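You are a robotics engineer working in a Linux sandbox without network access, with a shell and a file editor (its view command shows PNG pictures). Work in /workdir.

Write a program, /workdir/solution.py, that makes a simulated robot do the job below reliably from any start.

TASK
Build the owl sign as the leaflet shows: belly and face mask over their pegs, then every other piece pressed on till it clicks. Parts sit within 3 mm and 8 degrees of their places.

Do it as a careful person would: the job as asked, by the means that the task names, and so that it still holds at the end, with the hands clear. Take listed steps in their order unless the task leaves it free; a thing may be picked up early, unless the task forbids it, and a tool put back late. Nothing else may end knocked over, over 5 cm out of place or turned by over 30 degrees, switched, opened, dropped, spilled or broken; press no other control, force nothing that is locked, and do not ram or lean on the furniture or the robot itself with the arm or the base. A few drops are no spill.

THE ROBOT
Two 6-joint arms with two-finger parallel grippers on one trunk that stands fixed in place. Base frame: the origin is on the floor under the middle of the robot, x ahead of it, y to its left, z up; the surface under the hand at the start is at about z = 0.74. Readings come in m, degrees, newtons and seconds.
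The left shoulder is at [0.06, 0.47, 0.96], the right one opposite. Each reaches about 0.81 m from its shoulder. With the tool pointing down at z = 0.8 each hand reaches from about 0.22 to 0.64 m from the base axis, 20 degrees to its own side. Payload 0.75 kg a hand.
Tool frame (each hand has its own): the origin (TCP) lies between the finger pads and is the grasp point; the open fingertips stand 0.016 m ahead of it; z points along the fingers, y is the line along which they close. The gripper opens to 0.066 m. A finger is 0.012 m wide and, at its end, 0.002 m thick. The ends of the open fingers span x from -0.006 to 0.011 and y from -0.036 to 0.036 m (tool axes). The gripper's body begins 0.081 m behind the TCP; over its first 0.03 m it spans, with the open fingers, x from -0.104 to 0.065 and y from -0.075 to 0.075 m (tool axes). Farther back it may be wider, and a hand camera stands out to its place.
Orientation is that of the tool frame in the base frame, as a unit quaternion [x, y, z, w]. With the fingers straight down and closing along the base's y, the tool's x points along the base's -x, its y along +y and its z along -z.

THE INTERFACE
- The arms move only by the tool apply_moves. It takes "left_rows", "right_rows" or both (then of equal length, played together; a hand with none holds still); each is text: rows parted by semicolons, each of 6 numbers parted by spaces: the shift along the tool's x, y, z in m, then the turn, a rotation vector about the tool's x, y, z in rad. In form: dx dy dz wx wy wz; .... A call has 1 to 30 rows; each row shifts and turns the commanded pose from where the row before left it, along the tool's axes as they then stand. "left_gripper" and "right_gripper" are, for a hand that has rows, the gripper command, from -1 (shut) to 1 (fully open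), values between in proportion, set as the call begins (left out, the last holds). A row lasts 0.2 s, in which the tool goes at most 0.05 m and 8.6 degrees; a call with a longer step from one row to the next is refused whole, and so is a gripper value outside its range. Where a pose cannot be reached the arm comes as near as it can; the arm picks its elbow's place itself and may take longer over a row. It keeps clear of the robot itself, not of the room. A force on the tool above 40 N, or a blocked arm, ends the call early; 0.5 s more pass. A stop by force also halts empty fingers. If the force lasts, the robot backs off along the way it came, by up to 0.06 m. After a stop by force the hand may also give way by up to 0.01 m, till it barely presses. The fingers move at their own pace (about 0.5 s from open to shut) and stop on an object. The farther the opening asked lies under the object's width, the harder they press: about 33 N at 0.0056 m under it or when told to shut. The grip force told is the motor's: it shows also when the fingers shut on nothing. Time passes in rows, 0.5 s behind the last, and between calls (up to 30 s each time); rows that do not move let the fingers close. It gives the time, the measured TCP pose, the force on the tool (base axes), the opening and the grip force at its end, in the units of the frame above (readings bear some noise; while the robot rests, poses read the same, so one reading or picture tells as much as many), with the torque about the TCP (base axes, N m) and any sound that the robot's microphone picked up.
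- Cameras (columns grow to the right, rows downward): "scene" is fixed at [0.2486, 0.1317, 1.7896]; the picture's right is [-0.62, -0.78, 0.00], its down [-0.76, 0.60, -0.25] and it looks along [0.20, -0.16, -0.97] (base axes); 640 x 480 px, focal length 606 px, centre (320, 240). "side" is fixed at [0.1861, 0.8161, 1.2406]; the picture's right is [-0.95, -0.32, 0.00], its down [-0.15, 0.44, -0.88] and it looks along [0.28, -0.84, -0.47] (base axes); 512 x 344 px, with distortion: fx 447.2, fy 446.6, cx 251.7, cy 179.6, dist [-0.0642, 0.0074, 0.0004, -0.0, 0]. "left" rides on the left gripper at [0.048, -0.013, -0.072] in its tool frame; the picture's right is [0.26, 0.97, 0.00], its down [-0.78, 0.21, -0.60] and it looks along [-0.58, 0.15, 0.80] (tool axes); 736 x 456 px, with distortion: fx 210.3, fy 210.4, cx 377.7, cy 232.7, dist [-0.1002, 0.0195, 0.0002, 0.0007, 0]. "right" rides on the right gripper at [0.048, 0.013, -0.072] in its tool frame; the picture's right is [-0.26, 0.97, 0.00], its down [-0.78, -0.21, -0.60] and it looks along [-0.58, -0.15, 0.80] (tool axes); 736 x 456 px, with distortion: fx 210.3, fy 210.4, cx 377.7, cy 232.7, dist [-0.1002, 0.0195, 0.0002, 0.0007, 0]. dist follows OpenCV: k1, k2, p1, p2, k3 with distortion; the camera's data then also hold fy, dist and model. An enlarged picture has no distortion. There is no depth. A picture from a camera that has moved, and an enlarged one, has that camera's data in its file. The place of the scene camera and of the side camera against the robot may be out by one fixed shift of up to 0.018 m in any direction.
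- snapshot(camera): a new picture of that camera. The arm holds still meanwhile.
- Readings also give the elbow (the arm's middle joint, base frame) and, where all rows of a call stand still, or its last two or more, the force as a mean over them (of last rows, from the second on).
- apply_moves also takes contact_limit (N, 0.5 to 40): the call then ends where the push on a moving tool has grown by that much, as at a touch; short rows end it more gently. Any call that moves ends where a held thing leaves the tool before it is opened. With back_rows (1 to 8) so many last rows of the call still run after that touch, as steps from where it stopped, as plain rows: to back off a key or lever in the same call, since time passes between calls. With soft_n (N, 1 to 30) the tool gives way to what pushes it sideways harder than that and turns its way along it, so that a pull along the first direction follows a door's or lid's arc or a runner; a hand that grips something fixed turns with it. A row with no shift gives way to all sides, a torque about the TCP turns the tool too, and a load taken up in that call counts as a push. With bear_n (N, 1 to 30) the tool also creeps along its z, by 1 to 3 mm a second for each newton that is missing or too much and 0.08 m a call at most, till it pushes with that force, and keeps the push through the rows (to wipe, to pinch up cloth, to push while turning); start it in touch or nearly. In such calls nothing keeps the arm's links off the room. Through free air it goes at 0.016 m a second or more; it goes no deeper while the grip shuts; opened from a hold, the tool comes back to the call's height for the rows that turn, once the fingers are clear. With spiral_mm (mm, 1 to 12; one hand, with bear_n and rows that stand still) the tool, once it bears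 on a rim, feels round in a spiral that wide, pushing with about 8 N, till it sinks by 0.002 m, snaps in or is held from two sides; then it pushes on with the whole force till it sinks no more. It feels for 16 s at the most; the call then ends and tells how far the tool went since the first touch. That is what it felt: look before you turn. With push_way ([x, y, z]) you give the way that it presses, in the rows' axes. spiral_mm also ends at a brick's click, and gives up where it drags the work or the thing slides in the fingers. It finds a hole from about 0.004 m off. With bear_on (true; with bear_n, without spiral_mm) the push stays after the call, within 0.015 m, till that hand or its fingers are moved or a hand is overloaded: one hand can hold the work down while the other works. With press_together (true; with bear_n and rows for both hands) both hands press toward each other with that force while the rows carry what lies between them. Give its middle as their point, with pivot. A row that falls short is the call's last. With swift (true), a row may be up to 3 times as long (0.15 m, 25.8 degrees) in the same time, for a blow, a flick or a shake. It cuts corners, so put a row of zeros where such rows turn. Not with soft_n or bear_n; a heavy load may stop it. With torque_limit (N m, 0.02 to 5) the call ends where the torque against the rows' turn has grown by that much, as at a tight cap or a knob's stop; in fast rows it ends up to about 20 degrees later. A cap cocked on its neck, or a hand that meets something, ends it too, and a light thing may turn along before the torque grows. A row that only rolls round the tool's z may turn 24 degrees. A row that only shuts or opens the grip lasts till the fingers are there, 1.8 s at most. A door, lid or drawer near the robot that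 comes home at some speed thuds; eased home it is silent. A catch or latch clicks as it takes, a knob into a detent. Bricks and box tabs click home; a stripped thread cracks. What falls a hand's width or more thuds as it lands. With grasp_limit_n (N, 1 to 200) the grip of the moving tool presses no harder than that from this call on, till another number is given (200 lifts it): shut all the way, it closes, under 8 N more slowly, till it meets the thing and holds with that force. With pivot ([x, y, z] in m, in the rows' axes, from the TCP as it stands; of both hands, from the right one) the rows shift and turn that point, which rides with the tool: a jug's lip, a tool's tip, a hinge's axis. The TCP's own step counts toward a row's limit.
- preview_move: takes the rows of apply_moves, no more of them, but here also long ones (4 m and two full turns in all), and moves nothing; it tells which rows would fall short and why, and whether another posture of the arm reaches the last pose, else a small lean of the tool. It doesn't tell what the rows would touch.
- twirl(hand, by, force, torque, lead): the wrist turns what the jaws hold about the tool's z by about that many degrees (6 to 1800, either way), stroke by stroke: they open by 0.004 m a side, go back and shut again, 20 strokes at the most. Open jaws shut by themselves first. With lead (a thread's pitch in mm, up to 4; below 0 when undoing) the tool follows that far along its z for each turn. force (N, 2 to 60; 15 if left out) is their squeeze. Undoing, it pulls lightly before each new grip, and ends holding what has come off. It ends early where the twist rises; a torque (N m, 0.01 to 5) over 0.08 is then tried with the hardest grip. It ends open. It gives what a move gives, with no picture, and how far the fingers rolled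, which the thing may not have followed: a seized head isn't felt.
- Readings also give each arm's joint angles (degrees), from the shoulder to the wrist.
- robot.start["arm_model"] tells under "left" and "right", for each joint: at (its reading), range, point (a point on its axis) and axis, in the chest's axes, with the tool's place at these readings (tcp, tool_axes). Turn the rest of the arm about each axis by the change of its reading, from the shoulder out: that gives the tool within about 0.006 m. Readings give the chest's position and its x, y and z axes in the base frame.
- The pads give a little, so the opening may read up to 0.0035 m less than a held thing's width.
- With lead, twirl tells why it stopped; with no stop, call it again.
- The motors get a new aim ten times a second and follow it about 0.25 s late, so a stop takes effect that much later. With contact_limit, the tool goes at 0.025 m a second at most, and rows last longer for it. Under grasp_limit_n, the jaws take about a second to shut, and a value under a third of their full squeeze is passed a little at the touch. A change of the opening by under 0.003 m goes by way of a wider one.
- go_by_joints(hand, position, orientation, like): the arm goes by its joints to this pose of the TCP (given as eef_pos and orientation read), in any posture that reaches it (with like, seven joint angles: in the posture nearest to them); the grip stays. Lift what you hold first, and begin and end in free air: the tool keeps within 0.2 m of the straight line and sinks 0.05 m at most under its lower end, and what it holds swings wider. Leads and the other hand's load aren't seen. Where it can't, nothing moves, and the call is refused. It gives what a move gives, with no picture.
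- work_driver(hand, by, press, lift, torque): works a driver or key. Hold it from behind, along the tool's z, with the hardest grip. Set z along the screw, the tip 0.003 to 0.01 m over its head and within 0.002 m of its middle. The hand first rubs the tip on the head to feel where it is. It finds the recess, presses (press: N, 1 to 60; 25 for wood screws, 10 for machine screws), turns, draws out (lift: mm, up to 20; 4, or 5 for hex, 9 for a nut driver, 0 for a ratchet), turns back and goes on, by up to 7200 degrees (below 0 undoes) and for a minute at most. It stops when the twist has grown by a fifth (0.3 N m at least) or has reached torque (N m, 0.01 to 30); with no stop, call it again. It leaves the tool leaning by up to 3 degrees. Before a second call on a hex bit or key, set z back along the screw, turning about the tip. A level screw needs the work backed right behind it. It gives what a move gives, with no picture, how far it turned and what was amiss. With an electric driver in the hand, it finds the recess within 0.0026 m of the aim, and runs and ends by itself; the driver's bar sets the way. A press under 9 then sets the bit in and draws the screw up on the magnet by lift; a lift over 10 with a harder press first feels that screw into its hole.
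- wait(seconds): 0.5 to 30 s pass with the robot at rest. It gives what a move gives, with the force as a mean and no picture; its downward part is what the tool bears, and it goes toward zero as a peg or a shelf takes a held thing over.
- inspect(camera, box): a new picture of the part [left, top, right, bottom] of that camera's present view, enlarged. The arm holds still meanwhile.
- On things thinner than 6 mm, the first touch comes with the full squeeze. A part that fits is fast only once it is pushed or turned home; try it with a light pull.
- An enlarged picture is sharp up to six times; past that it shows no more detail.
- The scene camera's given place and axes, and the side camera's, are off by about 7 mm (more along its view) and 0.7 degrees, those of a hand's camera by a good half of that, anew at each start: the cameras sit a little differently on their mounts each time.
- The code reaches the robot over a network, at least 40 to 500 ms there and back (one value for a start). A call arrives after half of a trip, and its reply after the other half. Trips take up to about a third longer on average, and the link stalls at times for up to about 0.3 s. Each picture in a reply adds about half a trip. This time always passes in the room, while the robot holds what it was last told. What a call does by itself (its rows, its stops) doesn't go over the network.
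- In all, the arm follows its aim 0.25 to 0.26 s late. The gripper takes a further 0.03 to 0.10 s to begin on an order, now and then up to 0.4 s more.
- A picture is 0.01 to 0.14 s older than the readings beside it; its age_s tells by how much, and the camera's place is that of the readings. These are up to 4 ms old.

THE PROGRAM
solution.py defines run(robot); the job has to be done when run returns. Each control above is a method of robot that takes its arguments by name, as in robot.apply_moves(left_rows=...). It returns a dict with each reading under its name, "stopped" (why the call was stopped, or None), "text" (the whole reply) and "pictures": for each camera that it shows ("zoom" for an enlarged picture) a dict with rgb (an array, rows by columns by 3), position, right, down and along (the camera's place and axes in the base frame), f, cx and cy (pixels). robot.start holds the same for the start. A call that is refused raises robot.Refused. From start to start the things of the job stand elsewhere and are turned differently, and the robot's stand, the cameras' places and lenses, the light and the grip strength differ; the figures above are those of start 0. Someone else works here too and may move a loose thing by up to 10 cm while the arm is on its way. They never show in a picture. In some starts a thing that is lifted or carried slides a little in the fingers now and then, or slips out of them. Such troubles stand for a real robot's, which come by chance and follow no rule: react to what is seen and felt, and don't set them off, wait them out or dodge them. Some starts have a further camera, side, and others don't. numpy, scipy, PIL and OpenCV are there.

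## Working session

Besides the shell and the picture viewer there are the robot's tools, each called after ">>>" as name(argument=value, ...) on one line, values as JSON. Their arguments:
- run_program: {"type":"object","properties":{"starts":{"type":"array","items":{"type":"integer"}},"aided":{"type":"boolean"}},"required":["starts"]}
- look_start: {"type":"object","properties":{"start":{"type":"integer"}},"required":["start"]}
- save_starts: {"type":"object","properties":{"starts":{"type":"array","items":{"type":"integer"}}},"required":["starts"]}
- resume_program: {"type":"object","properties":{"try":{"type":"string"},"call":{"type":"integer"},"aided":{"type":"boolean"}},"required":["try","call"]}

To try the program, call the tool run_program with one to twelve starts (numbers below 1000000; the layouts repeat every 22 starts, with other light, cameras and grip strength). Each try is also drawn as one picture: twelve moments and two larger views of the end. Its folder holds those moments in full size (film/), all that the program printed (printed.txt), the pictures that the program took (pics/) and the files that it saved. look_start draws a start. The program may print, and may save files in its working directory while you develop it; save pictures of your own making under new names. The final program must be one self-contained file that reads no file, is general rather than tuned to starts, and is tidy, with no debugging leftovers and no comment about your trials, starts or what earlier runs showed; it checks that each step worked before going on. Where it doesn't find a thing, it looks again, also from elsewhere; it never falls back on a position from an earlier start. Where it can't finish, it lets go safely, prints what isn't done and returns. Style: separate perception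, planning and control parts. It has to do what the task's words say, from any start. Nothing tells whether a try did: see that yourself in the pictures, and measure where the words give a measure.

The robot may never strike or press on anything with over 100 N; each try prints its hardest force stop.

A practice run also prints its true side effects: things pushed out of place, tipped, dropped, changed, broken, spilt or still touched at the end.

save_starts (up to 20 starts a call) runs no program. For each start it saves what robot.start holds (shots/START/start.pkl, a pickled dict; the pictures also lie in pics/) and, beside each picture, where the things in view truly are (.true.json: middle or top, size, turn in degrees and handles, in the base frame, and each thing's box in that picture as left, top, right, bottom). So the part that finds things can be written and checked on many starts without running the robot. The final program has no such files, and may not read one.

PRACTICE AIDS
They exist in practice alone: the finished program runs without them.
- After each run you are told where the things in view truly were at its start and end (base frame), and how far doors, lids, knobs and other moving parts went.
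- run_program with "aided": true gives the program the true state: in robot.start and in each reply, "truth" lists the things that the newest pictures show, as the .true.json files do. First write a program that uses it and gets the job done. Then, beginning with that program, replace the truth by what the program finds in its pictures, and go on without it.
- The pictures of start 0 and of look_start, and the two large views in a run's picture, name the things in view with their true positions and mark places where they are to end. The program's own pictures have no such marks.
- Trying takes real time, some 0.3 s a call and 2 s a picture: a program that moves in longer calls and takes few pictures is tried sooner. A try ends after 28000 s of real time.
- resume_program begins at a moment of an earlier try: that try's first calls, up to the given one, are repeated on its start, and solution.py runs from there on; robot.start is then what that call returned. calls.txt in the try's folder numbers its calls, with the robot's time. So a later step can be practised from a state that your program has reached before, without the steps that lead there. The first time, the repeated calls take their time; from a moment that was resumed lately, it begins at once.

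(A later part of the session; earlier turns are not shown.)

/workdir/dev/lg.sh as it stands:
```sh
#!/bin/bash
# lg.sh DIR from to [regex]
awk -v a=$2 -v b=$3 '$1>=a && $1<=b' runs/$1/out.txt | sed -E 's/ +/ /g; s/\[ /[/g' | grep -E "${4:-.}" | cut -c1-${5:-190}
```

>>> run_program(starts=[669,449,679,899,892,898], aided=true)

```text
start 669: the program ran to its end; ended at 862 s after 436 calls; force stops 0; side effects: none; picture: runs/028_start669/film.png
truly, at the start (base frame, m): owl plaque middle [0.432, -0.11, 0.764], turned 62.0 degrees; owl belly middle [0.46, 0.097, 0.754], turned 74.0 degrees; owl face mask middle [0.452, 0.261, 0.754], turned -1.0 degrees; owl branch middle [0.618, -0.323, 0.754], turned 0.0 degrees; owl right wing middle [0.459, -0.419, 0.753], turned -178.0 degrees; owl left wing middle [0.645, 0.056, 0.751], turned -118.0 degrees; owl beak middle [0.615, -0.241, 0.754], turned 60.0 degrees; owl eye middle [0.372, -0.296, 0.754], turned -17.0 degrees; owl eye middle [0.63, -0.134, 0.752], turned -103.0 degrees; owl moon middle [0.403, 0.189, 0.754], turned 78.0 degrees; beige work board middle [0.492, -0.072, 0.744], turned -92.0 degrees
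truly, at the end (base frame, m): owl plaque middle [0.432, -0.111, 0.764], turned 61.0 degrees; owl belly middle [0.464, -0.128, 0.767], turned 61.0 degrees; owl face mask middle [0.397, -0.092, 0.767], turned 61.0 degrees; owl branch middle [0.506, -0.151, 0.767], turned 61.0 degrees; owl right wing middle [0.473, -0.092, 0.777], turned 62.0 degrees; owl left wing middle [0.439, -0.156, 0.777], turned 61.0 degrees; owl beak middle [0.413, -0.101, 0.777], turned 62.0 degrees; owl eye middle [0.378, -0.115, 0.777], turned 49.0 degrees; owl eye middle [0.406, -0.064, 0.777], turned -165.0 degrees; owl moon middle [0.405, 0.002, 0.764], turned 59.0 degrees
The owl sign is built.

start 449: the program ran to its end; ended at 805 s after 335 calls; force stops 0; side effects: none; picture: runs/028_start449/film.png
truly, at the start (base frame, m): owl plaque middle [0.432, -0.11, 0.764], turned 62.0 degrees; owl belly middle [0.46, 0.097, 0.754], turned 74.0 degrees; owl face mask middle [0.452, 0.261, 0.754], turned -1.0 degrees; owl branch middle [0.618, -0.323, 0.754], turned 0.0 degrees; owl right wing middle [0.458, -0.419, 0.753], turned -178.0 degrees; owl left wing middle [0.645, 0.056, 0.751], turned -118.0 degrees; owl beak middle [0.615, -0.241, 0.754], turned 60.0 degrees; owl eye middle [0.372, -0.296, 0.754], turned -17.0 degrees; owl eye middle [0.63, -0.134, 0.752], turned -103.0 degrees; owl moon middle [0.403, 0.188, 0.754], turned 78.0 degrees; beige work board middle [0.492, -0.072, 0.744], turned -92.0 degrees
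truly, at the end (base frame, m): owl plaque middle [0.431, -0.111, 0.764], turned 62.0 degrees; owl belly middle [0.463, -0.128, 0.767], turned 62.0 degrees; owl face mask middle [0.396, -0.093, 0.767], turned 62.0 degrees; owl branch middle [0.618, -0.323, 0.754], turned 0.0 degrees; owl right wing middle [0.458, -0.419, 0.753], turned -178.0 degrees; owl left wing middle [0.694, 0.032, 0.745], turned -122.0 degrees; owl beak middle [0.615, -0.241, 0.754], turned 60.0 degrees; owl eye middle [0.372, -0.296, 0.754], turned -17.0 degrees; owl eye middle [0.63, -0.134, 0.752], turned -103.0 degrees; owl moon middle [0.403, 0.188, 0.754], turned 78.0 degrees
Setback: the left wing is not in the hand.
Setback: no grasp of the left wing is within reach.
Setback: no grasp of the left wing is within reach.
Setback: no grasp of the left wing is within reach.
Setback: no grasp of the left wing is within reach.
Setback: no grasp of the left wing is within reach.
Setback: no grasp of the left wing is within reach.
Setback: no grasp of the left wing is within reach.
Not done: left wing, right wing, beak, eye, eye, moon, branch.

start 679: the program ran to its end; ended at 890 s after 410 calls; force stops 0; side effects: none; picture: runs/028_start679/film.png
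truly, at the start (base frame, m): owl plaque middle [0.538, -0.025, 0.764], turned -90.0 degrees; owl belly middle [0.348, 0.171, 0.745], turned 0.0 degrees; owl face mask middle [0.682, 0.205, 0.753], turned -130.0 degrees; owl branch middle [0.613, -0.353, 0.754], turned -93.0 degrees; owl right wing middle [0.274, -0.146, 0.745], turned 159.0 degrees; owl left wing middle [0.507, 0.289, 0.754], turned 142.0 degrees; owl beak middle [0.465, -0.368, 0.752], turned 113.0 degrees; owl eye middle [0.722, -0.29, 0.745], turned -135.0 degrees; owl eye middle [0.373, -0.169, 0.745], turned 69.0 degrees; owl moon middle [0.595, 0.311, 0.754], turned -91.0 degrees; beige work board middle [0.543, -0.025, 0.744], turned -90.0 degrees
truly, at the end (base frame, m): owl plaque middle [0.538, -0.024, 0.764], turned -90.0 degrees; owl belly middle [0.501, -0.025, 0.767], turned -89.0 degrees; owl face mask middle [0.577, -0.024, 0.767], turned -90.0 degrees; owl branch middle [0.454, -0.025, 0.767], turned -90.0 degrees; owl right wing middle [0.511, -0.061, 0.777], turned -89.0 degrees; owl left wing middle [0.51, 0.011, 0.777], turned -90.0 degrees; owl beak middle [0.559, -0.024, 0.777], turned -89.0 degrees; owl eye middle [0.584, -0.053, 0.777], turned -75.0 degrees; owl eye middle [0.583, 0.005, 0.777], turned 167.0 degrees; owl moon middle [0.616, -0.11, 0.764], turned -93.0 degrees
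The owl sign is built.

start 899: the program ran to its end; ended at 994 s after 413 calls; force stops 0; side effects: none; picture: runs/028_start899/film.png
truly, at the start (base frame, m): owl plaque middle [0.538, -0.025, 0.764], turned -90.0 degrees; owl belly middle [0.348, 0.171, 0.745], turned 0.0 degrees; owl face mask middle [0.682, 0.205, 0.753], turned -130.0 degrees; owl branch middle [0.613, -0.353, 0.754], turned -93.0 degrees; owl right wing middle [0.274, -0.146, 0.745], turned 159.0 degrees; owl left wing middle [0.507, 0.289, 0.754], turned 142.0 degrees; owl beak middle [0.465, -0.368, 0.752], turned 113.0 degrees; owl eye middle [0.722, -0.29, 0.745], turned -135.0 degrees; owl eye middle [0.373, -0.169, 0.745], turned 69.0 degrees; owl moon middle [0.595, 0.311, 0.754], turned -91.0 degrees; beige work board middle [0.543, -0.025, 0.744], turned -90.0 degrees
truly, at the end (base frame, m): owl plaque middle [0.54, -0.025, 0.764], turned -90.0 degrees; owl belly middle [0.504, -0.025, 0.767], turned -90.0 degrees; owl face mask middle [0.579, -0.026, 0.767], turned -90.0 degrees; owl branch middle [0.456, -0.025, 0.767], turned -90.0 degrees; owl right wing middle [0.512, -0.061, 0.777], turned -90.0 degrees; owl left wing middle [0.513, 0.011, 0.777], turned -91.0 degrees; owl beak middle [0.561, -0.025, 0.777], turned -90.0 degrees; owl eye middle [0.585, -0.054, 0.777], turned -76.0 degrees; owl eye middle [0.586, 0.004, 0.777], turned 168.0 degrees; owl moon middle [0.617, -0.111, 0.764], turned -93.0 degrees
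The owl sign is built.

start 892: the program ran to its end; ended at 582 s after 285 calls; force stops 0; side effects: none; picture: runs/028_start892/film.png
truly, at the start (base frame, m): owl plaque middle [0.488, -0.025, 0.764], turned -90.0 degrees; owl belly middle [0.514, 0.331, 0.751], turned 166.0 degrees; owl face mask middle [0.649, 0.181, 0.751], turned -111.0 degrees; owl branch middle [0.281, -0.148, 0.745], turned -82.0 degrees; owl right wing middle [0.607, -0.268, 0.754], turned 94.0 degrees; owl left wing middle [0.531, 0.197, 0.754], turned -105.0 degrees; owl beak middle [0.538, -0.237, 0.754], turned 28.0 degrees; owl eye middle [0.672, -0.12, 0.745], turned 97.0 degrees; owl eye middle [0.589, -0.352, 0.754], turned 52.0 degrees; owl moon middle [0.402, 0.172, 0.754], turned -13.0 degrees; beige work board middle [0.493, -0.025, 0.744], turned -90.0 degrees
truly, at the end (base frame, m): owl plaque middle [0.487, -0.023, 0.764], turned -91.0 degrees; owl belly middle [0.451, -0.023, 0.767], turned -91.0 degrees; owl face mask middle [0.686, 0.176, 0.745], turned -97.0 degrees; owl branch middle [0.281, -0.148, 0.745], turned -82.0 degrees; owl right wing middle [0.607, -0.268, 0.754], turned 94.0 degrees; owl left wing middle [0.531, 0.197, 0.754], turned -105.0 degrees; owl beak middle [0.538, -0.237, 0.754], turned 28.0 degrees; owl eye middle [0.672, -0.12, 0.745], turned 97.0 degrees; owl eye middle [0.589, -0.352, 0.754], turned 52.0 degrees; owl moon middle [0.402, 0.172, 0.754], turned -13.0 degrees
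Setback: the left arm did not get through: stopped in row 8 (left hand): the held thing left the tool; the commanded pose is now the measured one.
Setback: no grasp of the face mask is within reach.
Setback: no grasp of the face mask is within reach.
Setback: no grasp of the face mask is within reach.
Setback: no grasp of the face mask is within reach.
Setback: no grasp of the face mask is within reach.
Setback: no grasp of the face mask is within reach.
Setback: no grasp of the face mask is within reach.
Not done: face mask, left wing, right wing, beak, eye, eye, moon, branch.

start 898: the program ran to its end; ended at 1411 s after 641 calls; force stops 0; side effects: none; picture: runs/028_start898/film.png
truly, at the start (base frame, m): owl plaque middle [0.538, 0.025, 0.764], turned -90.0 degrees; owl belly middle [0.429, 0.341, 0.754], turned 111.0 degrees; owl face mask middle [0.598, 0.192, 0.754], turned 1.0 degrees; owl branch middle [0.725, -0.205, 0.745], turned -82.0 degrees; owl right wing middle [0.296, -0.182, 0.745], turned -95.0 degrees; owl left wing middle [0.351, -0.027, 0.745], turned -26.0 degrees; owl beak middle [0.585, -0.196, 0.754], turned 0.0 degrees; owl eye middle [0.527, -0.207, 0.754], turned -148.0 degrees; owl eye middle [0.366, -0.337, 0.745], turned 158.0 degrees; owl moon middle [0.622, 0.346, 0.754], turned 99.0 degrees; beige work board middle [0.543, 0.025, 0.744], turned -90.0 degrees
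truly, at the end (base frame, m): owl plaque middle [0.537, 0.025, 0.764], turned -90.0 degrees; owl belly middle [0.501, 0.025, 0.767], turned -90.0 degrees; owl face mask middle [0.577, 0.026, 0.767], turned -90.0 degrees; owl branch middle [0.453, 0.025, 0.767], turned -90.0 degrees; owl right wing middle [0.51, -0.011, 0.777], turned -89.0 degrees; owl left wing middle [0.51, 0.061, 0.777], turned -90.0 degrees; owl beak middle [0.559, 0.025, 0.777], turned -89.0 degrees; owl eye middle [0.583, 0.054, 0.777], turned 84.0 degrees; owl eye middle [0.583, -0.004, 0.777], turned 68.0 degrees; owl moon middle [0.616, -0.06, 0.764], turned -92.0 degrees
Setback: the right arm did not get through: stopped in row 5 (right hand): the held thing left the tool; the commanded pose is now the measured one.
Setback: the branch is not in the hand.
Setback: the views of the branch disagree.
The owl sign is built.
```

```bash
cd /workdir && dev/lg.sh 028_start449 125 215 'piece|pick|SETB|STEP|survey|load|close|DONE|find|nudge|shove|lower' 230 | head -60
```

```text
 128 280.0 cr l lower<put_on err [0.2 0.8 14.5 -0. 0.1 0.1] F [0.2 -0.8 0. ] w 51.9
 129 281.2 cr l lower<put_on err [-0.3 1.2 11.7 -0. 0.2 0. ] F [-0.8 1. 1.3] w 51.9
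 130 282.5 cr l lower<put_on err [-0.7 0.1 8.9 -0.1 0.2 0. ] F [-2. 3.1 1.6] w 51.9
 131 283.7 cr l lower<put_on err [-0.1 -0.2 5.3 0.4 -0.2 -0.1] F [-2.2 2.1 0.6] w 51.9
 132 284.9 cr l lower<put_on err [-0.5 -0.2 2.3 0.5 0. -0.1] F [-3.8 3.2 0.8] w 51.9
 133 286.1 cr l lower<put_on err [-0.1 -1. 2.1 0.1 0.2 -0.1] F [-0.2 2. 1.5] w 51.9
 134 287.3 cr l lower<put_on err [0.1 -1. 0.8 -0.1 0.1 -0.1] F [-0.8 1.8 1.8] w 51.9
 134 287.3 lower put_on left 0.8
 139 292.9 piece face mask see_piece<offset<seat merit 0.87 moved [-0.2 0.7 -5.9 0. 0. 0.1] at [385.3 -100.9 771.7] tilt 0.1 0.2s
 139 292.9 === DONE face mask
 139 292.9 === STEP left wing
 141 303.1 mv l park<overview<survey p [251.3 531. 1017.6] err [1.3 1. -2.4 -1.5 -1.5 -0.5] F [1.8 0.2 1.1] w 65.9
 147 303.1 plaque overview<survey<locate sup 0.94 n 836 e 0.17 moved [0.2 -0. 0.4 0.2 0. 0. ] 0.3s
 147 303.1 survey plaque [425.9 -122.8 759. ] 61.5 right wing [452.6 -433.8 756.7] t12; left wing [642.5 43.9 756.3] t12; moon [400.5 181. 760.5] t8; eye [366.5 -307.2 759.3] t1; beak [607.9 -251.8 759.5] t4; eye [627.4 -146.5 755
 147 303.1 pick left wing cost inf 0.1s
 150 321.5 piece left wing see_piece<size_up<prepare merit 1.23 moved [-1.5 0.8 -1.7 0.1 0.2 -0. ] at [641.3 44.9 754.5] tilt 11.8 0.3s
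 150 321.5 pick left wing cost 20.3 left q [-33. 68. 39. -10. 33. -4.] tip [0.5 1.9 -2.2] lean 38 w 33.6 0.5s
 153 331.9 piece left wing see_piece<size_up<prepare merit 1.19 moved [-0.2 -0. -0.2 -0.7 -0.6 0.2] at [641.1 44.9 754.3] tilt 11.1 0.4s
 153 331.9 pick left wing cost 16.3 left q [-34. 68. 40. -0. 33. -8.] tip [0.5 1.9 -4.1] lean 40 w 33.6 0.3s
 157 339.6 cr l lower<take err [0.8 -0.4 1.3 0.1 0.1 -0. ] F [1. -0.4 0.1] w 44.1
 158 340.8 cr l lower<take err [0.6 -0.5 1. 0. -0. 0.1] F [-0.1 -1.3 0.4] w 44.1
 159 342.0 cr l lower<take err [-0.8 0. -2.4 0.1 0.2 0.1] F [2.8 -0.6 0.4] w 44.1
 159 342.0 lower take left -2.4
 160 343.3 cr l lower<take err [-0.5 0.3 2.3 -0. 0.2 0. ] F [0.4 0.5 1.1] w 44.1
 161 344.5 cr l lower<take err [-0.9 0.3 -1.3 0.1 0.3 0.1] F [-4.9 4. 1.3] w 44.1
 161 344.5 lower take left -1.3
 163 350.2 close l moved [0.9 -0.9 0.1 -0.1 -0.4 -0.1] F [-1.4 0.9 1. ] w 0.2
 164 352.7 === SETBACK left wing the left wing is not in the hand
 167 357.6 === STEP left wing
 169 366.2 mv l park<overview<survey p [249. 529.7 1019.6] err [-1. -0.3 -0.4 -1.2 -2.2 -0.3] F [1.7 1.4 1.2] w 65.5
 175 366.2 plaque overview<survey<locate sup 0.95 n 840 e 0.17 moved [-0. 0. 0.1 0. 0. 0. ] 0.3s
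 175 366.2 survey plaque [425.9 -122.8 759. ] 61.5 left wing [677.4 23.6 751.3] t4; right wing [452.6 -433.8 756.7] t12; moon [400.5 181. 760.5] t8; eye [366.5 -307.2 759.3] t1; beak [607.9 -251.8 759.5] t4; eye [627.4 -146.5 755.
 175 366.2 pick left wing cost inf 0.1s
 178 385.8 piece left wing see_piece<size_up<prepare merit 1.17 moved [-1.2 0.7 -3.1 -2.2 0.6 0.2] at [676.5 24.6 748.2] tilt 1.6 0.2s
 178 385.8 pick left wing cost inf 0.1s
 178 385.8 nudge left wing 92.8 left [642.8 21.3 748.5] [658.3 41. 748.5] lean 50
 180 400.5 mv l travel<shove<prepare p [634.6 27.9 790. ] err [0.7 1.4 -1. 0.2 0.2 -0.1] F [-3.8 3. 1.8] w 0.1
 181 402.1 mv l approach<shove<prepare p [633.9 27. 779.4] err [0. 0.5 -0.6 0.2 0.1 0.1] F [-3.2 3.4 2.5] w 0.1
 182 403.5 cr l approach<shove err [0.5 -0.2 4. 0.1 -0. -0. ] F [-2.2 2. 1.3] w 0.1
 183 404.7 cr l approach<shove err [1.7 -2. 6. -0.5 -0.5 -0.2] F [0. 0.7 1.6] w 0.1
 184 406.1 cr l approach<shove err [0.5 -1.4 3.7 -0.5 -0.2 -0.1] F [0.8 0.7 0.7] w 0.1
 185 407.3 cr l approach<shove err [-0.1 0.8 1.1 0.2 -0. 0.1] F [1.8 -0.7 0.2] w 0.1
 186 408.6 cr l lower<shove err [-1.9 0.5 6.8 0.2 0.3 -0.2] F [-2.4 1.5 1.7] w 0.1
 187 410.0 cr l lower<shove err [-2.3 0.1 -0.2 0.3 0.5 -0.3] F [-4.7 3.3 1.6] w 0.1
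 187 410.0 lower shove left -0.2
 188 413.6 mv l shove<prepare<fetch p [646.8 44.6 758.3] err [-2.6 -1.6 -2.7 0.3 0.5 -0.1] F [-4.8 3.8 2.2] w 0.1
 190 417.1 mv l rise<shove<prepare p [646.7 46. 781.5] err [-0.4 1.3 -7. 0.3 0.3 0. ] F [4.7 -3.4 -3.3] w 0.1
 192 425.5 mv l park<overview<survey p [247.7 529.9 1022.4] err [-2.3 -0.1 2.4 -0.6 -1.7 0.3] F [2.1 0.5 1.2] w 66.0
 198 425.5 plaque overview<survey<locate sup 0.95 n 841 e 0.17 moved [-0. 0. 0.1 0. 0. -0. ] 0.3s
 198 425.5 survey plaque [425.9 -122.8 759. ] 61.5 left wing [687.4 28.7 750.6] t1; right wing [452.6 -433.8 756.7] t12; moon [400.5 181. 760.5] t8; eye [366.5 -307.2 759.3] t1; beak [607.9 -251.8 759.5] t4; eye [627.4 -146.5 755.
 198 425.5 pick left wing cost inf 0.1s
 201 444.9 piece left wing see_piece<size_up<prepare merit 1.15 moved [-1.5 0.7 -2.1 0. 0.7 -0. ] at [686.3 29.6 748.5] tilt 1.7 0.2s
 201 444.9 pick left wing cost inf 0.1s
 201 444.9 nudge left wing 92.6 left [674.1 65.9 746.2] [660.5 44.9 746.2] lean 50
 203 459.9 mv l travel<shove<prepare p [667.4 72.9 788.5] err [2.2 1.9 -0.3 0.4 0.1 0.3] F [-1.6 1.5 0.3] w 0.0
 204 461.6 mv l approach<shove<prepare p [666.6 70.8 781.1] err [1.4 -0.2 3.4 -0.3 -0.3 -0.1] F [-1.8 1.1 0.4] w 0.0
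 205 463.2 cr l approach<shove err [0.4 -0.8 4. -0.2 -0.3 0. ] F [-1.1 0.3 0.7] w 0.0
 206 464.6 cr l lower<shove err [-1.1 -0.3 8.7 -0.2 -0.1 -0.1] F [-3.9 1.8 1.4] w 0.0
 207 466.2 cr l lower<shove err [-0.6 -0.5 2.8 0.1 0.1 -0.1] F [-4.1 2.9 0.7] w 0.0
 208 467.4 cr l lower<shove err [-0.9 -0.6 1.3 -0. 0.1 -0.2] F [-2.5 1.6 1.2] w 0.0
```

```bash
cd /workdir && dev/lg.sh 028_start892 85 215 'piece|pick|SETB|STEP|survey|load|close|DONE|find|nudge|shove|lower' 230 | head -70
```

```text
 88 174.4 cr l lower<put_on err [0.5 -0.1 6.6 0. 0. -0. ] F [-0.3 0.2 0.4] w 51.3
 89 175.5 cr l lower<put_on err [-0. 1. 3. 0. 0. -0.] F [0.9 -1.7 1.4] w 51.3
 90 176.6 cr l lower<put_on err [-0.3 0.4 1.1 0. 0. -0. ] F [-2.4 2.9 2.3] w 51.3
 91 177.6 cr l lower<put_on err [-0.1 0.1 -0.4 0.1 0. -0. ] F [-2.2 3.1 2.2] w 51.3
 91 177.6 lower put_on left -0.4
 96 182.9 piece belly see_piece<offset<seat merit 1.22 moved [-1.1 2. -3.8 -0.6 -0. -0.6] at [431.4 -31.5 771.9] tilt 0.5 0.2s
 96 182.9 === DONE belly
 96 182.9 === STEP face mask
 98 194.9 mv l park<overview<survey p [248.6 530.2 1018.7] err [-1.4 0.2 -1.3 -1.3 -1.5 -0.4] F [2. 1.4 1.4] w 66.0
 107 194.9 plaque overview<survey<locate sup 0.92 n 867 e 0.23 moved [0.6 0. -0.1 -0. -0. -0. ] 0.3s
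 107 194.9 survey plaque [468. -31.8 759. ] -91.0 right wing [584.8 -277.3 759.3] t1; left wing [515.2 187.7 759.2] t1; beak [516.5 -244. 759.4] t2; moon [387.1 161.9 759.2] t1; eye [567.8 -361.3 759.2] t1; eye [652.6 -130.3 750.2
 107 194.9 pick face mask cost 21.5 left q [-18. 68. 42. -46. 55. 70.] tip [29.3 3. -2.5] lean 43 w 57.2 0.2s
 110 214.5 piece face mask see_piece<size_up<prepare merit 0.91 moved [0.5 0.4 -1.6 0.1 0.5 -0. ] at [637.8 169.7 754.1] tilt 8.1 0.3s
 110 214.5 pick face mask cost inf 0.1s
 110 214.5 nudge face mask 4.9 left [603.9 115.9 754.4] [658.6 151.1 754.4] lean 40
 111 233.0 mv l travel<shove<prepare p [597.8 119.2 798.5] err [1.5 1.2 -0. -0.2 -0.3 0.1] F [3.7 -2.6 -1.2] w 0.0
 112 234.5 mv l approach<shove<prepare p [597.5 117.4 792.7] err [1.2 -0.6 5.1 -0.4 -0.6 -0.2] F [0.1 -0.1 0.7] w 0.0
 113 236.0 cr l approach<shove err [-2.1 1.3 0.5 0.1 0.6 0.2] F [-3. 2.4 0.8] w 0.0
 114 237.1 cr l approach<shove err [-1.3 0.7 -0.5 0. 0.5 -0.1] F [-3.4 2.8 1.4] w 0.0
 115 238.3 cr l lower<shove err [-1. 0.2 6.7 0.2 0.6 -0.2] F [-3.3 2.2 1.6] w 0.0
 116 239.6 cr l lower<shove err [1.7 -2.5 4.7 -0.5 -0.2 -0.2] F [0.1 0.5 0.4] w 0.0
 117 240.9 cr l lower<shove err [1.3 -0.8 -0.2 -0.1 -0.1 -0.5] F [-0.2 0.8 0.9] w 0.0
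 117 240.9 lower shove left -0.2
 119 248.8 mv l shove<prepare<fetch p [650.4 150.4 768.4] err [-0.5 -2.7 -0.1 0. 0.1 -0.2] F [-3.6 1.8 1.7] w 0.0
 121 252.2 mv l rise<shove<prepare p [650.6 150.8 795. ] err [-0.1 -0.1 -3.4 -0.4 -0.1 0.2] F [5.7 -3.1 -1.8] w 0.0
 122 259.0 mv l park<overview<survey p [247.5 528.4 1026.6] err [-2.5 -1.6 6.6 -0.4 -1.7 0.2] F [1.7 0.9 0.8] w 66.0
 131 259.0 plaque overview<survey<locate sup 0.92 n 868 e 0.23 moved [0. -0. -0.1 -0. 0.1 -0. ] 0.3s
 131 259.0 survey plaque [468. -31.8 759. ] -91.0 right wing [584.8 -277.3 759.3] t1; left wing [515.2 187.7 759.2] t1; beak [516.6 -244. 759.4] t2; moon [387.1 161.9 759.2] t1; eye [567.8 -361.3 759.2] t1; eye [652.6 -130.3 750.2
 131 259.0 pick face mask cost 6.6 left q [-18. 62. 52. -32. 40. -143.] tip [30.9 1.2 -4.5] lean -35 w 53.0 0.1s
 134 277.6 piece face mask see_piece<size_up<prepare merit 0.91 moved [-0.3 0.2 -0. -0.1 0.8 -0. ] at [646.7 208.4 752.8] tilt 8.7 0.2s
 134 277.6 pick face mask cost 6.7 left q [-18. 62. 52. -32. 41. -144.] tip [30.9 1.2 -4.3] lean -35 w 53.0 0.1s
 138 283.6 cr l lower<take err [-0.7 0.1 0.7 0.4 0.3 -0. ] F [-2.1 1.9 0.5] w 63.1
 138 283.6 lower take left 0.7
 139 284.9 cr l lower<take err [-1.4 1. -0.2 0.5 0.7 -0.2] F [-5.2 1.5 1.6] w 63.1
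 139 284.9 lower take left -0.2
 141 288.7 close l moved [0.9 -1.8 0.1 -0.4 -0.1 -0.1] F [-2.7 0.3 1. ] w 52.8
 142 291.6 === SETBACK face mask the left arm did not get through: stopped in row 8 (left hand): the held thing left the tool; the commanded pose is now the measured one
 145 296.4 === STEP face mask
 147 306.1 mv l park<overview<survey p [249.9 531.5 1025.2] err [-0.1 1.5 5.2 -0.1 -1.8 -0.2] F [2.7 1.2 0. ] w 65.8
 156 306.1 plaque overview<survey<locate sup 0.92 n 867 e 0.23 moved [0. -0. -0.1 -0. 0.1 -0. ] 0.3s
 156 306.1 survey plaque [468. -31.8 759. ] -91.0 right wing [584.8 -277.3 759.3] t1; left wing [515.2 187.7 759.2] t1; beak [516.5 -244. 759.4] t2; moon [387.1 161.9 759.2] t1; eye [567.8 -361.3 759.2] t1; eye [652.6 -130.3 750.2
 156 306.1 pick face mask cost 9.2 left q [-20. 63. 50. -27. 39. 29.] tip [29.8 2.6 -4.5] lean 35 w 56.0 0.4s
 159 325.8 piece face mask see_piece<size_up<prepare merit -0.10 moved [-1.6 0.5 3.4 3.7 -12.6 5.7] at [645. 201.8 756.2] tilt 5.1 1.5s
 160 325.8 find see_piece<size_up<prepare face mask 0.92 [660.2 150.1 748.9] t0 n[-0. 0. 1.]
 160 325.8 piece face mask see_piece<size_up<prepare merit 0.92 moved [0. -0. -0. -0. -0. -0.] at [662.8 149.2 748.9] tilt 0.3 0.2s
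 160 325.8 pick face mask cost inf 0.1s
 160 325.8 nudge face mask 16.0 left [629.8 94.4 745.1] [660.9 110.6 745.1] lean 40
 161 335.3 mv l travel<shove<prepare p [623.5 98.6 788.5] err [0.6 0.2 -0.8 -0.2 -0.2 -0.1] F [2.9 -1.4 -0.5] w 0.0
 162 336.8 mv l approach<shove<prepare p [623. 100. 776.8] err [0.1 1.7 -1.4 0.5 0.2 -0.2] F [-4.5 3.2 2.1] w 0.0
 163 337.8 cr l approach<shove err [-0.2 1.4 3. 0.2 0.4 0.4] F [-4.7 3.2 1.4] w 0.0
 164 338.9 cr l approach<shove err [1.3 -0.8 3.9 -0.3 -0.1 0.1] F [-2.4 1.6 1. ] w 0.0
 165 340.2 cr l approach<shove err [2. -0.7 3.1 0. -0.6 -0.1] F [-1.8 2. 1.9] w 0.0
 166 341.3 cr l approach<shove err [0.8 -0.5 0.7 -0. -0.1 0. ] F [-0.7 0.3 0.6] w 0.0
 167 342.6 cr l lower<shove err [-0.1 -0.1 9.6 -0. 0.1 0.1] F [-1.1 0. 0.6] w 0.0
 168 343.9 cr l lower<shove err [-0.7 0.1 5.6 0. 0.2 0. ] F [-1.1 0.6 0.9] w 0.0
 169 345.1 cr l lower<shove err [-2.1 0.7 -2.1 0.2 0.6 0. ] F [-4. 3.1 1.5] w 0.0
 169 345.1 lower shove left -2.1
 170 349.6 mv l shove<prepare<fetch p [649.9 113.3 759.1] err [-4.1 -1.3 -0.2 0.5 0.5 -0.2] F [-5.7 2.6 2.5] w 0.0
 172 353.0 mv l rise<shove<prepare p [651.1 115. 785.1] err [0. 1.7 -4.4 0. 0.1 0.4] F [6.7 -3.4 -2.4] w 0.0
 173 358.4 mv l park<overview<survey p [248.7 531.5 1023. ] err [-1.3 1.5 3. -0.3 -1.7 -0.4] F [2.4 0.5 0.7] w 66.0
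 182 358.4 plaque overview<survey<locate sup 0.92 n 868 e 0.23 moved [0. -0. -0.1 -0. 0.1 0. ] 0.3s
 182 358.4 survey plaque [468. -31.8 759. ] -91.0 right wing [584.8 -277.3 759.3] t1; left wing [515.2 187.7 759.2] t1; beak [516.5 -244. 759.4] t2; moon [387.1 161.9 759.2] t1; eye [567.8 -361.3 759.2] t1; eye [652.6 -130.3 750.2
 182 358.4 pick face mask cost inf 0.1s
 185 379.0 piece face mask see_piece<size_up<prepare merit 0.89 moved [0.1 0.5 -1.4 0. 0.8 0.1] at [674.4 165.4 749.1] tilt 0.2 0.3s
 185 379.0 pick face mask cost inf 0.1s
 185 379.0 nudge face mask inf
 185 379.0 === SETBACK face mask no grasp of the face mask is within reach
 188 385.7 === STEP face mask
 189 390.9 mv l park<overview<survey p [247.4 529.3 1023.1] err [-2.6 -0.7 3.1 -0.5 -1.5 0.2] F [0.9 0.1 0.7] w 66.0
 198 390.9 plaque overview<survey<locate sup 0.92 n 868 e 0.23 moved [0. -0. -0.1 -0. 0.1 -0. ] 0.3s
```

```bash
cd /workdir && cat src/b_models.py | sed -n 1,171p; cat src/e_kinematics.py | sed -n 1,75p
```

```text
# ----------------------------------------------------------------------------
# The kit: shapes in millimetres, with z = 0 on a thing's coloured top
# ----------------------------------------------------------------------------

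THICKNESS = 10 * MM
PEG_LENGTH = 8 * MM


class Face:
    """A level face of one colour, and the edge of it that pictures show."""

    def __init__(self, shape, top, bottom, edge=None):
        self.shape, self.top, self.bottom, self.edge = shape, top, bottom, edge or shape


class Model:
    """Points and outward normals along the edges of a thing's faces, and along the foot of its wall.

    The colour of the top runs down the outer wall by the height of the band. Edges that face a rare way weigh more.
    """

    def __init__(self, faces, extent, spacing, shade, feet, band=0.0):
        self.shade, self.floor = shade, -band
        rows = []
        for number, face in enumerate(faces):
            for rank, border in enumerate(sorted(outlines(face.edge, extent, spacing), key=len, reverse=True)):
                normals = unit(slope(face.edge, border))
                aside = 0.5 * normals[:, ::-1] * (-1, 1)
                smooth = np.sum(unit(slope(face.edge, border + aside))
                                * unit(slope(face.edge, border - aside)), 1) > 0.85
                for is_foot in range(2 if feet and rank == 0 else 1):
                    height, paint = (face.bottom, 0) if is_foot else (face.top, band * (rank == 0))
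                    rows += [(*point * MM, height * MM, *normal, 0, number, paint, is_foot)
                             for point, normal in zip(border[smooth], normals[smooth])]
        rows = np.array(rows)
        self.points, self.normals, self.face_index = rows[:, :3], rows[:, 3:6], rows[:, 6].astype(int)
        self.band, self.is_foot = rows[:, 7], rows[:, 8] > 0
        squares = self.normals[:, :2] ** 2
        self.weights = np.mean(squares / squares.mean(0), 1) * np.where(self.is_foot, 0.3, 1.0)
        axis = np.arange(-extent, extent, 2 * spacing)
        grid = np.stack(np.meshgrid(axis, axis), -1).reshape(-1, 2)
        self.inner_points = [with_z(grid[face.shape(grid) < -2.5], face.top) * MM for face in faces]
        self.neighbours = np.array([np.argsort(norm(self.inner_points[face] - point))[:21]
                                    for face, point in zip(self.face_index, self.points)])

    def top_at(self, place):
        """A sparser model of the top alone, moved to this place."""
        moved, keep = copy.copy(self), np.flatnonzero(~self.is_foot)[::3]
        for name in ("points", "normals", "face_index", "band", "is_foot", "weights", "neighbours"):
            setattr(moved, name, getattr(self, name)[keep])
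        moved.points, moved.normals = apply(place, moved.points), moved.normals @ place[:3, :3].T
        moved.inner_points = [apply(place, points) for points in self.inner_points]
        moved.floor = self.floor + place[2, 3]
        return moved


class Kind:
    """One sort of piece: its outline, colour, sockets, engraved lines, and the outline that fingers meet."""

    def __init__(self, name, shape, tint, sockets, cuts=(), lines=(), clicks=True, felt=None):
        self.name, self.shape, self.tint, self.clicks = name, shape, tint, clicks
        self.engraving = with_z(np.reshape(lines, (-1, 2)), 0.0) * MM
        self.sockets = with_z(sockets, -10.0) * MM
        self.model = Model([Face(without(shape, *cuts), 0, -10)], 80, 1.0, 0.35, feet=True, band=2 * MM * clicks)
        self.ring, self.felt_ring = (with_z(outlines(s, 80, 2.0)[0], 0.0) * MM for s in (shape, felt or shape))
        self.middle, self.area = centroid(self.ring[:, :2] / MM)
        self.middle = with_z(self.middle, 0.0) * MM
        self.radius = norm(self.ring - self.middle).max()

    def solid(self, pose):
        """The lower and the upper ring of the piece at this pose."""
        return apply(pose, np.stack([self.ring - THICKNESS * UP, self.ring]))


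WING_SHAPE = polygon([(-6, 27), (0.2, 27.8), (8.1, 13.6), (8.3, -12.9), (0, -31), (-5.7, -20.4), (-9.6, 9)], 8)
FEATHERS = np.array([np.linspace(a, b, 10) for x, tip in ((-8, -3.7), (-1, -0.2), (6, 3.3))
                     for a, b in (((x, 19), (x + 2.5, -3)), ((x + 2.5, -3), (tip, -25.5)))])
SCALLOPS = [(x + 4.7 * np.cos(a), y - 4.7 * np.sin(a)) for a in np.linspace(0.3, np.pi - 0.3, 7)
            for x, y in ((-11, 8.3), (0, 8.3), (11, 8.3), (-16, -1.7), (-5.5, -1.7), (5.5, -1.7), (16, -1.7))]
BELLY = Kind("belly", ellipse(0, 0, 26, 33), "white", [(0, 16), (0, -16)],
             [ellipse(0, 16, 3.3), ellipse(0, -16, 3.3)], SCALLOPS, clicks=False)
MASK = Kind("face mask", union(ellipse(29, 0, 26.5), ellipse(-29, 0, 26.5), ellipse(0, -12, 17, 27)), "white",
            [(29, 0), (-29, 0), (0, -22)],
            [ellipse(29, 0, 3.3), ellipse(-29, 0, 3.3), box(0, -22, 8.3, 8.3)], clicks=False)
RIGHT_WING = Kind("right wing", WING_SHAPE, "orange", [(0.3, 15.4), (0.3, -18.6)], lines=FEATHERS)
LEFT_WING = Kind("left wing", mirrored(WING_SHAPE), "orange", [(-0.3, 15.4), (-0.3, -18.6)],
                 lines=FEATHERS * (-1, 1))
BEAK = Kind("beak", polygon([(0, 12.84), (9.92, 7.69), (0, -13.04), (-9.92, 7.69)], 1.69), "red", [(0, 2.3)])
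EYE = Kind("eye", ellipse(0, 0, 18.5), "yellow", [(0, 0)], [ellipse(0, 0, 9)])
MOON = Kind("moon", without(ellipse(0, 0, 20), ellipse(-16.72, 5.71, 16.43)), "white", [(8, 0)],
            felt=without(ellipse(0, 0, 20), ellipse(-22.9, 7.8, 16.43)))
BRANCH = Kind("branch", union(box(0, 0, 150, 20, 8), polygon([(53.8, 6), (70, 17)], 4)), "green",
              [(-52, 0), (36, 0)])
KINDS = (BELLY, MASK, LEFT_WING, RIGHT_WING, BEAK, EYE, MOON, BRANCH)

EAR = polygon([(39.3, 78.2), (64, 100), (64, 44.4)])
BODY = union(ellipse(0, 46, 64, 40), ellipse(0, -18, 50, 64), EAR, mirrored(EAR))
BAR = box(-4, -89, 130, 12, 5)
BASE = box(0, 0, 216, 220, 20)
PADS = [box(x, -27, 14, 56, 6) for x in (-37, 37)]
STARS = union(*[star(x, y, radius + 0.25, 0.43) for x, y, radius in
                [(-85, 85, 7), (0, 99, 4), (-88, 20, 5), (90, 12, 6), (-82, -50, 6), (86, -40, 4)]])
SKY = without(BASE, BODY, BAR)
PLAQUE = Model([Face(SKY, 0, -10, BASE), Face(SKY, 0, 0, lambda p: -STARS(p)), Face(BODY, 3, 0), Face(BAR, 3, 0)],
               115, 2.0, 0.7, feet=False)

PEGS = [(ellipse(x, y, 3), top) for x, y, top in
        [(-29, 46, 21), (29, 46, 21), (0, -20, 11), (0, -52, 11), (-37, -10, 21), (-37, -44, 21), (37, -10, 21),
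         (37, -44, 21), (-52, -89, 11), (36, -89, 11)]] + [(box(0, 24, 8, 8), 21), (box(92, 78, 8, 8), 8)]
BOARD = box(0, 0, 270, 680)
LEAFLET = box(125, 0, 250, 420)

# The leaflet's steps: each piece, and where its top ends up on the plaque.
STEPS = [(kind, flat_pose(x * MM, y * MM, z * MM)) for kind, x, y, z in [
    (BELLY, 0, -36, 13), (MASK, 0, 46, 13), (LEFT_WING, -36.7, -25.4, 23), (RIGHT_WING, 36.7, -25.4, 23),
    (BEAK, 0, 21.7, 23), (EYE, -29, 46, 23), (EYE, 29, 46, 23), (MOON, 84, 78, 10), (BRANCH, 0, -89, 13)]]


def prism(shape, extent, bottom, top, spacing=3.0):
    ring = outlines(shape, extent, spacing)[0]
    return np.stack([with_z(ring, float(bottom)), with_z(ring, float(top))]) * MM


def slab(x, y, bottom, top):
    ring = [(x[0], y[0]), (x[1], y[0]), (x[1], y[1]), (x[0], y[1])]
    return np.stack([with_z(ring, bottom), with_z(ring, top)]) * MM


PLAQUE_LAYERS = [prism(BASE, 115, -10, 0, 8), prism(BODY, 115, 0, 3), prism(BAR, 115, 0, 3)]
PLAQUE_STUDS = [prism(pad, 60, 3, 13) for pad in PADS] + [prism(peg, 100, 0, top) for peg, top in PEGS]
BOARD_THICKNESS = 9 * MM
BOARD_SLAB = slab((-135, 135), (-340, 340), -9.0, 0.0)
LEAFLET_HALF_WIDTH, LEAFLET_SLOPE = 0.215, 0.3


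def mounted(plaque, done):
    """The solids that stand on the plaque at this pose once these steps are done."""
    return [apply(plaque, stud) for stud in PLAQUE_STUDS] + [kind.solid(plaque @ place) for kind, place in done]


# The gripper in the tool frame. Each finger is a wedge whose end is a short edge along x.
FULL_OPENING = 0.066
TIP = np.array([3, 0, 16]) * MM
TIP_HALF_WIDTH = 5 * MM
FINGER_SECTIONS = [((16, -2, 8, 0, 2), (-40, -21, 20, 4, 25)), ((-38, -21, 20, 4, 27), (-58, -21, 24, 4, 30)),
                   ((-58, -30, 10, 4, 40), (-70, -60, 10, 4, 60))]
HAND_BLOCKS = [slab((-104, 65), (-75, 75), -81.0, -111.0), slab((35, 62), (-30, 30), -62.0, -81.0),
               slab((-60, 60), (-60, 60), -111.0, -240.0)]


def finger_solids(opening):
    return [np.array([[(x, side * (opening / 2 / MM + y), z) for x, y in ((x0, y0), (x1, y0), (x1, y1), (x0, y1))]
                      for z, x0, x1, y0, y1 in section]) * MM for section in FINGER_SECTIONS for side in (-1, 1)]


def surface_points(rings, fractions, per_side):
    """Points on the walls of a four-sided solid."""
    levels = rings[0] + np.reshape(fractions, (-1, 1, 1)) * (rings[1] - rings[0])
    steps = np.arange(per_side)[:, None, None, None] / per_side
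    return (levels + steps * (np.roll(levels, 1, 1) - levels)).reshape(-1, 3)


FINGER_POINTS = np.vstack([surface_points(rings, [0, 0.06, 0.15, 0.3, 0.55, 1], 2) for rings in finger_solids(0)[:2]])
FINGER_SIDES = np.repeat([[0, -0.5, 0], [0, 0.5, 0]], len(FINGER_POINTS) // 2, 0)
HAND_POINTS = np.vstack([surface_points(rings, [0, 1], 5 if rank == 0 else 2) for rank, rings in enumerate(HAND_BLOCKS)])


def finger_points(openings):
    return FINGER_POINTS + np.asarray(openings)[..., None, None] * FINGER_SIDES


# ----------------------------------------------------------------------------
# Planning: the arms' kinematics
# ----------------------------------------------------------------------------

WRIST_TO_TOOL = np.array([[0.0, 0, 1], [0, 1, 0], [-1, 0, 0]])
ELBOW_OFFSET = np.arctan2(0.06, 0.3)
PLATFORM_FRONT, PLATFORM_TOP = 0.2, 0.82


def about(axis, angles):
    """Turns about the x, y or z axis, one for each angle."""
    angles = np.asarray(angles, float)
    i, j = (axis + 1) % 3, (axis + 2) % 3
    matrices = np.zeros(angles.shape + (3, 3))
    matrices[..., axis, axis] = 1
    matrices[..., i, i] = matrices[..., j, j] = np.cos(angles)
    matrices[..., j, i], matrices[..., i, j] = np.sin(angles), -np.sin(angles)
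    return matrices


def tool_axes(heading, lean):
    """Fingers down, leaning toward the heading; with a lean above 0 the camera is on the low side."""
    return about(2, heading) @ about(1, -np.asarray(lean)) @ np.diag([-1.0, 1, -1])


class Chain:
    """Waist, shoulder, elbow, forearm roll, wrist pitch and wrist roll of one arm."""

    def __init__(self, model, chest):
        points = np.array(model["point"]) + chest
        self.shoulder = points[1]
        self.upper, self.fore = norm(points[3] - points[1]), norm(points[5] - points[3])
        self.hand = norm(np.array(model["tcp"]) + chest - points[5])
        self.limits = np.radians(np.delete(model["range"], 2, 0))

    def forward(self, joints):
        waist, shoulder, elbow, roll, pitch, twist = np.moveaxis(joints, -1, 0)
        upper = about(2, waist) @ about(1, shoulder + ELBOW_OFFSET - np.pi / 2)
        fore = about(2, waist) @ about(1, shoulder + elbow - np.pi / 2)
        axes = fore @ about(0, roll) @ about(1, pitch) @ about(0, twist) @ WRIST_TO_TOOL
        position = self.shoulder + self.upper * upper[..., 0] + self.fore * fore[..., 0] + self.hand * axes[..., 2]
        return make_pose(position, axes)

    def joints(self, poses):
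        wrist = poses[..., :3, 3] - self.hand * poses[..., :3, 2] - self.shoulder
        waist = np.arctan2(wrist[..., 1], wrist[..., 0])
        bend = np.arccos(np.clip((norm(wrist) ** 2 - self.upper ** 2 - self.fore ** 2)
                                 / (2 * self.upper * self.fore), -1, 1))
        rise = (np.arctan2(wrist[..., 2], norm(wrist[..., :2]))
                + np.arctan2(self.fore * np.sin(bend), self.upper + self.fore * np.cos(bend)))
        fore = about(2, waist) @ about(1, bend - rise)
        m = np.swapaxes(fore, -1, -2) @ poses[..., :3, :3] @ WRIST_TO_TOOL.T
        return np.stack([waist, np.pi / 2 - rise - ELBOW_OFFSET, bend + ELBOW_OFFSET,
                         np.arctan2(m[..., 1, 0], -m[..., 2, 0]), np.arccos(np.clip(m[..., 0, 0], -1, 1)),
                         np.arctan2(m[..., 0, 1], m[..., 0, 2])], -1)

    def strain(self, joints):
        """A cost that grows as postures near the arm's bounds; it is infinite for those beyond."""
        hand = apply_each(self.forward(joints), HAND_POINTS)
        gap = np.maximum(hand[..., 0] - PLATFORM_FRONT, hand[..., 2] - PLATFORM_TOP).min(-1)
        joints = np.degrees(joints)
        bend, roll, pitch = joints[..., 2] - np.degrees(ELBOW_OFFSET), np.abs(joints[..., 3]), joints[..., 4]
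        margin = np.minimum(joints - np.degrees(self.limits[:, 0]), np.degrees(self.limits[:, 1]) - joints).min(-1)
        cost = (np.maximum(50 - bend, 0) / 22) ** 2 + (np.maximum(32 - pitch, 0) / 11) ** 2 + (roll / 70) ** 2
        cost += (np.maximum(14 - margin, 0) / 6) ** 2 + (np.maximum(0.03 - gap, 0) / 0.012) ** 2
        return np.where((bend > 16) & (pitch > 11) & (roll < 105) & (margin > 1.5) & (gap > 0.012), cost, np.inf)


class Calibration:
    """The errors of an arm's joint readings, base and camera mount, learnt from views of the plaque."""

    SPREAD = np.r_[np.radians([1.5, 0.7, 0.7, 4, 4, 4]), [20 * MM] * 3, [4 * MM] * 3, np.radians([0.4] * 3)]
    NOISE = np.r_[[0.4 * MM] * 3, np.radians([0.12] * 3)]
```

```bash
cd /workdir && dev/lg.sh 028_start669 135 200 'piece|pick|SETB|STEP|survey|load|close|DONE|find|nudge|shove|lower<take' 200 | head -40; ls runs/027_start449 runs/028_start449 | head -80 | tr '\n' ' '
```

```text
 146 299.0 piece face mask see_piece<offset<seat merit 0.74 moved [0.4 0. -3. -0.2 0.2 -0.3] at [392.8 -88.5 771.4] tilt 0.1 1.3s
 147 299.0 find see_piece<offset<seat face mask 0.69 [395.1 -89.9 771.6] t0 n[-0. -0. 1.]
 147 299.0 piece face mask see_piece<offset<seat merit 0.73 moved [0. 0. -0. -0. 0.1 -0. ] at [392.7 -88.6 771.6] tilt 0.1 1.0s
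 147 299.0 === DONE face mask
 147 299.0 === STEP left wing
 149 312.3 mv l park<overview<survey p [247.5 530.7 1020.4] err [-2.5 0.7 0.4 -1.3 -1.3 -0.1] F [2. 0.6 0.8] w 65.8
 155 312.3 plaque overview<survey<locate sup 0.98 n 888 e 0.21 moved [0.5 -0.3 0.6 0.1 0.1 0. ] 0.3s
 155 312.3 survey plaque [433.7 -111. 759. ] 61.7 right wing [460.1 -421.4 757.2] t13; left wing [650.7 55.5 756. ] t13; eye [374.4 -295.9 760.3] t5; moon [408.4 192.2 759.5] t2; eye [635.2 -134.5 755
 155 312.3 pick left wing cost inf 0.1s
 158 331.2 piece left wing see_piece<size_up<prepare merit 1.15 moved [-2.4 1.8 -1.9 0.5 -1. -1.3] at [648.5 57.7 754. ] tilt 11.7 0.3s
 158 331.2 pick left wing cost 20.5 left q [-33. 68. 40. -11. 33. -4.] tip [0.5 1.9 -2.2] lean 38 w 33.6 0.6s
 161 341.3 piece left wing see_piece<size_up<prepare merit 1.22 moved [-0. -0. -0. 0.2 -1. 0. ] at [648.5 57.7 754. ] tilt 10.8 0.2s
 161 341.3 pick left wing cost 16.8 left q [-35. 68. 40. 0. 32. -9.] tip [0.6 1.8 -3.7] lean 40 w 33.6 0.5s
 164 347.6 cr l lower<take err [0.6 0.3 0.9 0.2 0. 0. ] F [-4.6 3.4 0.9] w 43.8
 165 349.0 cr l lower<take err [0.5 0.7 3.2 0.1 -0.1 0. ] F [-2.7 2.3 1.3] w 43.8
 166 350.3 cr l lower<take err [0.4 0.2 0.7 0.2 -0.1 0.1] F [-2.2 2.4 1.6] w 43.8
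 168 354.7 close l moved [-0.6 -0.6 -1.9 -0.4 0.2 -0.4] F [-3.1 2.7 1.3] w 31.0
 170 357.1 load left wing sup 1.00 n 111 e 0.08 moved [6.7 -5.4 -0.1 -1.1 -3.2 2.1] tilt 8.1 tip [-0.8 -6.7 -6. ] 0.5s
 180 378.3 pick left wing cost 1.0 right q [65. 50. 69. 1. 70. 3.] tip [0.7 4.9 -7.1] lean -10 w 33.8 0.1s
 185 396.0 piece left wing see_piece<size_up<prepare merit 1.25 moved [3.3 -0.4 -1.6 -0.1 0.6 -0.6] at [274.6 -22.5 749.8] tilt 0.5 0.2s
 185 396.0 pick left wing cost 1.0 right q [64. 51. 69. 2. 71. 3.] tip [0.7 4.9 -7.1] lean -10 w 33.8 0.1s
 189 402.6 cr r lower<take err [-0.3 2.3 2.3 0.4 -0.1 -0.1] F [0.1 0. 1.5] w 44.0
 190 404.0 cr r lower<take err [-1.4 -0.8 -3. -0.4 0.2 0.3] F [-2. -4. 0.3] w 44.0
 191 405.1 cr r lower<take err [1. -0.1 0.9 -0.1 -0.1 0.1] F [0. 0.9 0.4] w 44.0
 193 409.2 close r moved [0.3 -0.1 -0.4 0.1 -0.1 -0.1] F [0. 1.3 4.7] w 32.9
 195 411.5 load left wing sup 1.00 n 141 e 0.18 moved [0.8 -0.6 0.2 -0.2 -0.1 0.7] tilt 1.0 tip [0.4 4.1 -6.8] 0.1s
 197 419.0 load left wing sup 0.97 n 139 e 0.19 moved [0.1 0. 0.2 -0. 0.2 -0. ] tilt 0.6 tip [0.4 4.2 -7. ] 0.1s
runs/027_start449: calls.txt dump.pkl film film.png o0012_plaque.jpg o0014_plaque.jpg o0016_plaque.jpg o0018_plaque.jpg o0020_plaque.jpg o0028_scene.jpg o0034_scene.jpg o0037_piece.jpg o0044_a.jpg o0046_b.jpg o0048_c.jpg out.txt pics printed.txt solution.py  runs/028_start449: calls.txt dump.pkl film film.png o0012_plaque.jpg o0014_plaque.jpg o0016_plaque.jpg o0018_plaque.jpg o0020_plaque.jpg o0028_scene.jpg o0031_plaque.jpg o0034_plaque.jpg o0036_plaque.jpg o0038_plaque.jpg o0040_plaque.jpg o0049_scene.jpg o0055_scene.jpg o0058_piece.jpg o0068_load.jpg o0079_piece.jpg o0089_load.jpg o0091_load.jpg o0092_plaque.jpg o0103_plaque.jpg o0104_piece.jpg o0111_scene.jpg o0113_piece.jpg o0122_load.jpg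 o0124_load.jpg o0125_plaque.jpg o0138_plaque.jpg o0139_piece.jpg o0147_scene.jpg o0150_piece.jpg o0153_piece.jpg o0175_scene.jpg o0178_piece.jpg o0198_scene.jpg o0201_piece.jpg o0220_scene.jpg o0223_piece.jpg o0243_scene.jpg o0246_piece.jpg o0257_scene.jpg o0260_piece.jpg o0271_scene.jpg o0274_piece.jpg o0285_scene.jpg o0288_piece.jpg o0299_scene.jpg o0302_piece.jpg o0313_scene.jpg o0316_piece.jpg o0327_scene.jpg o0330_piece.jpg out.txt pics printed.txt 
```

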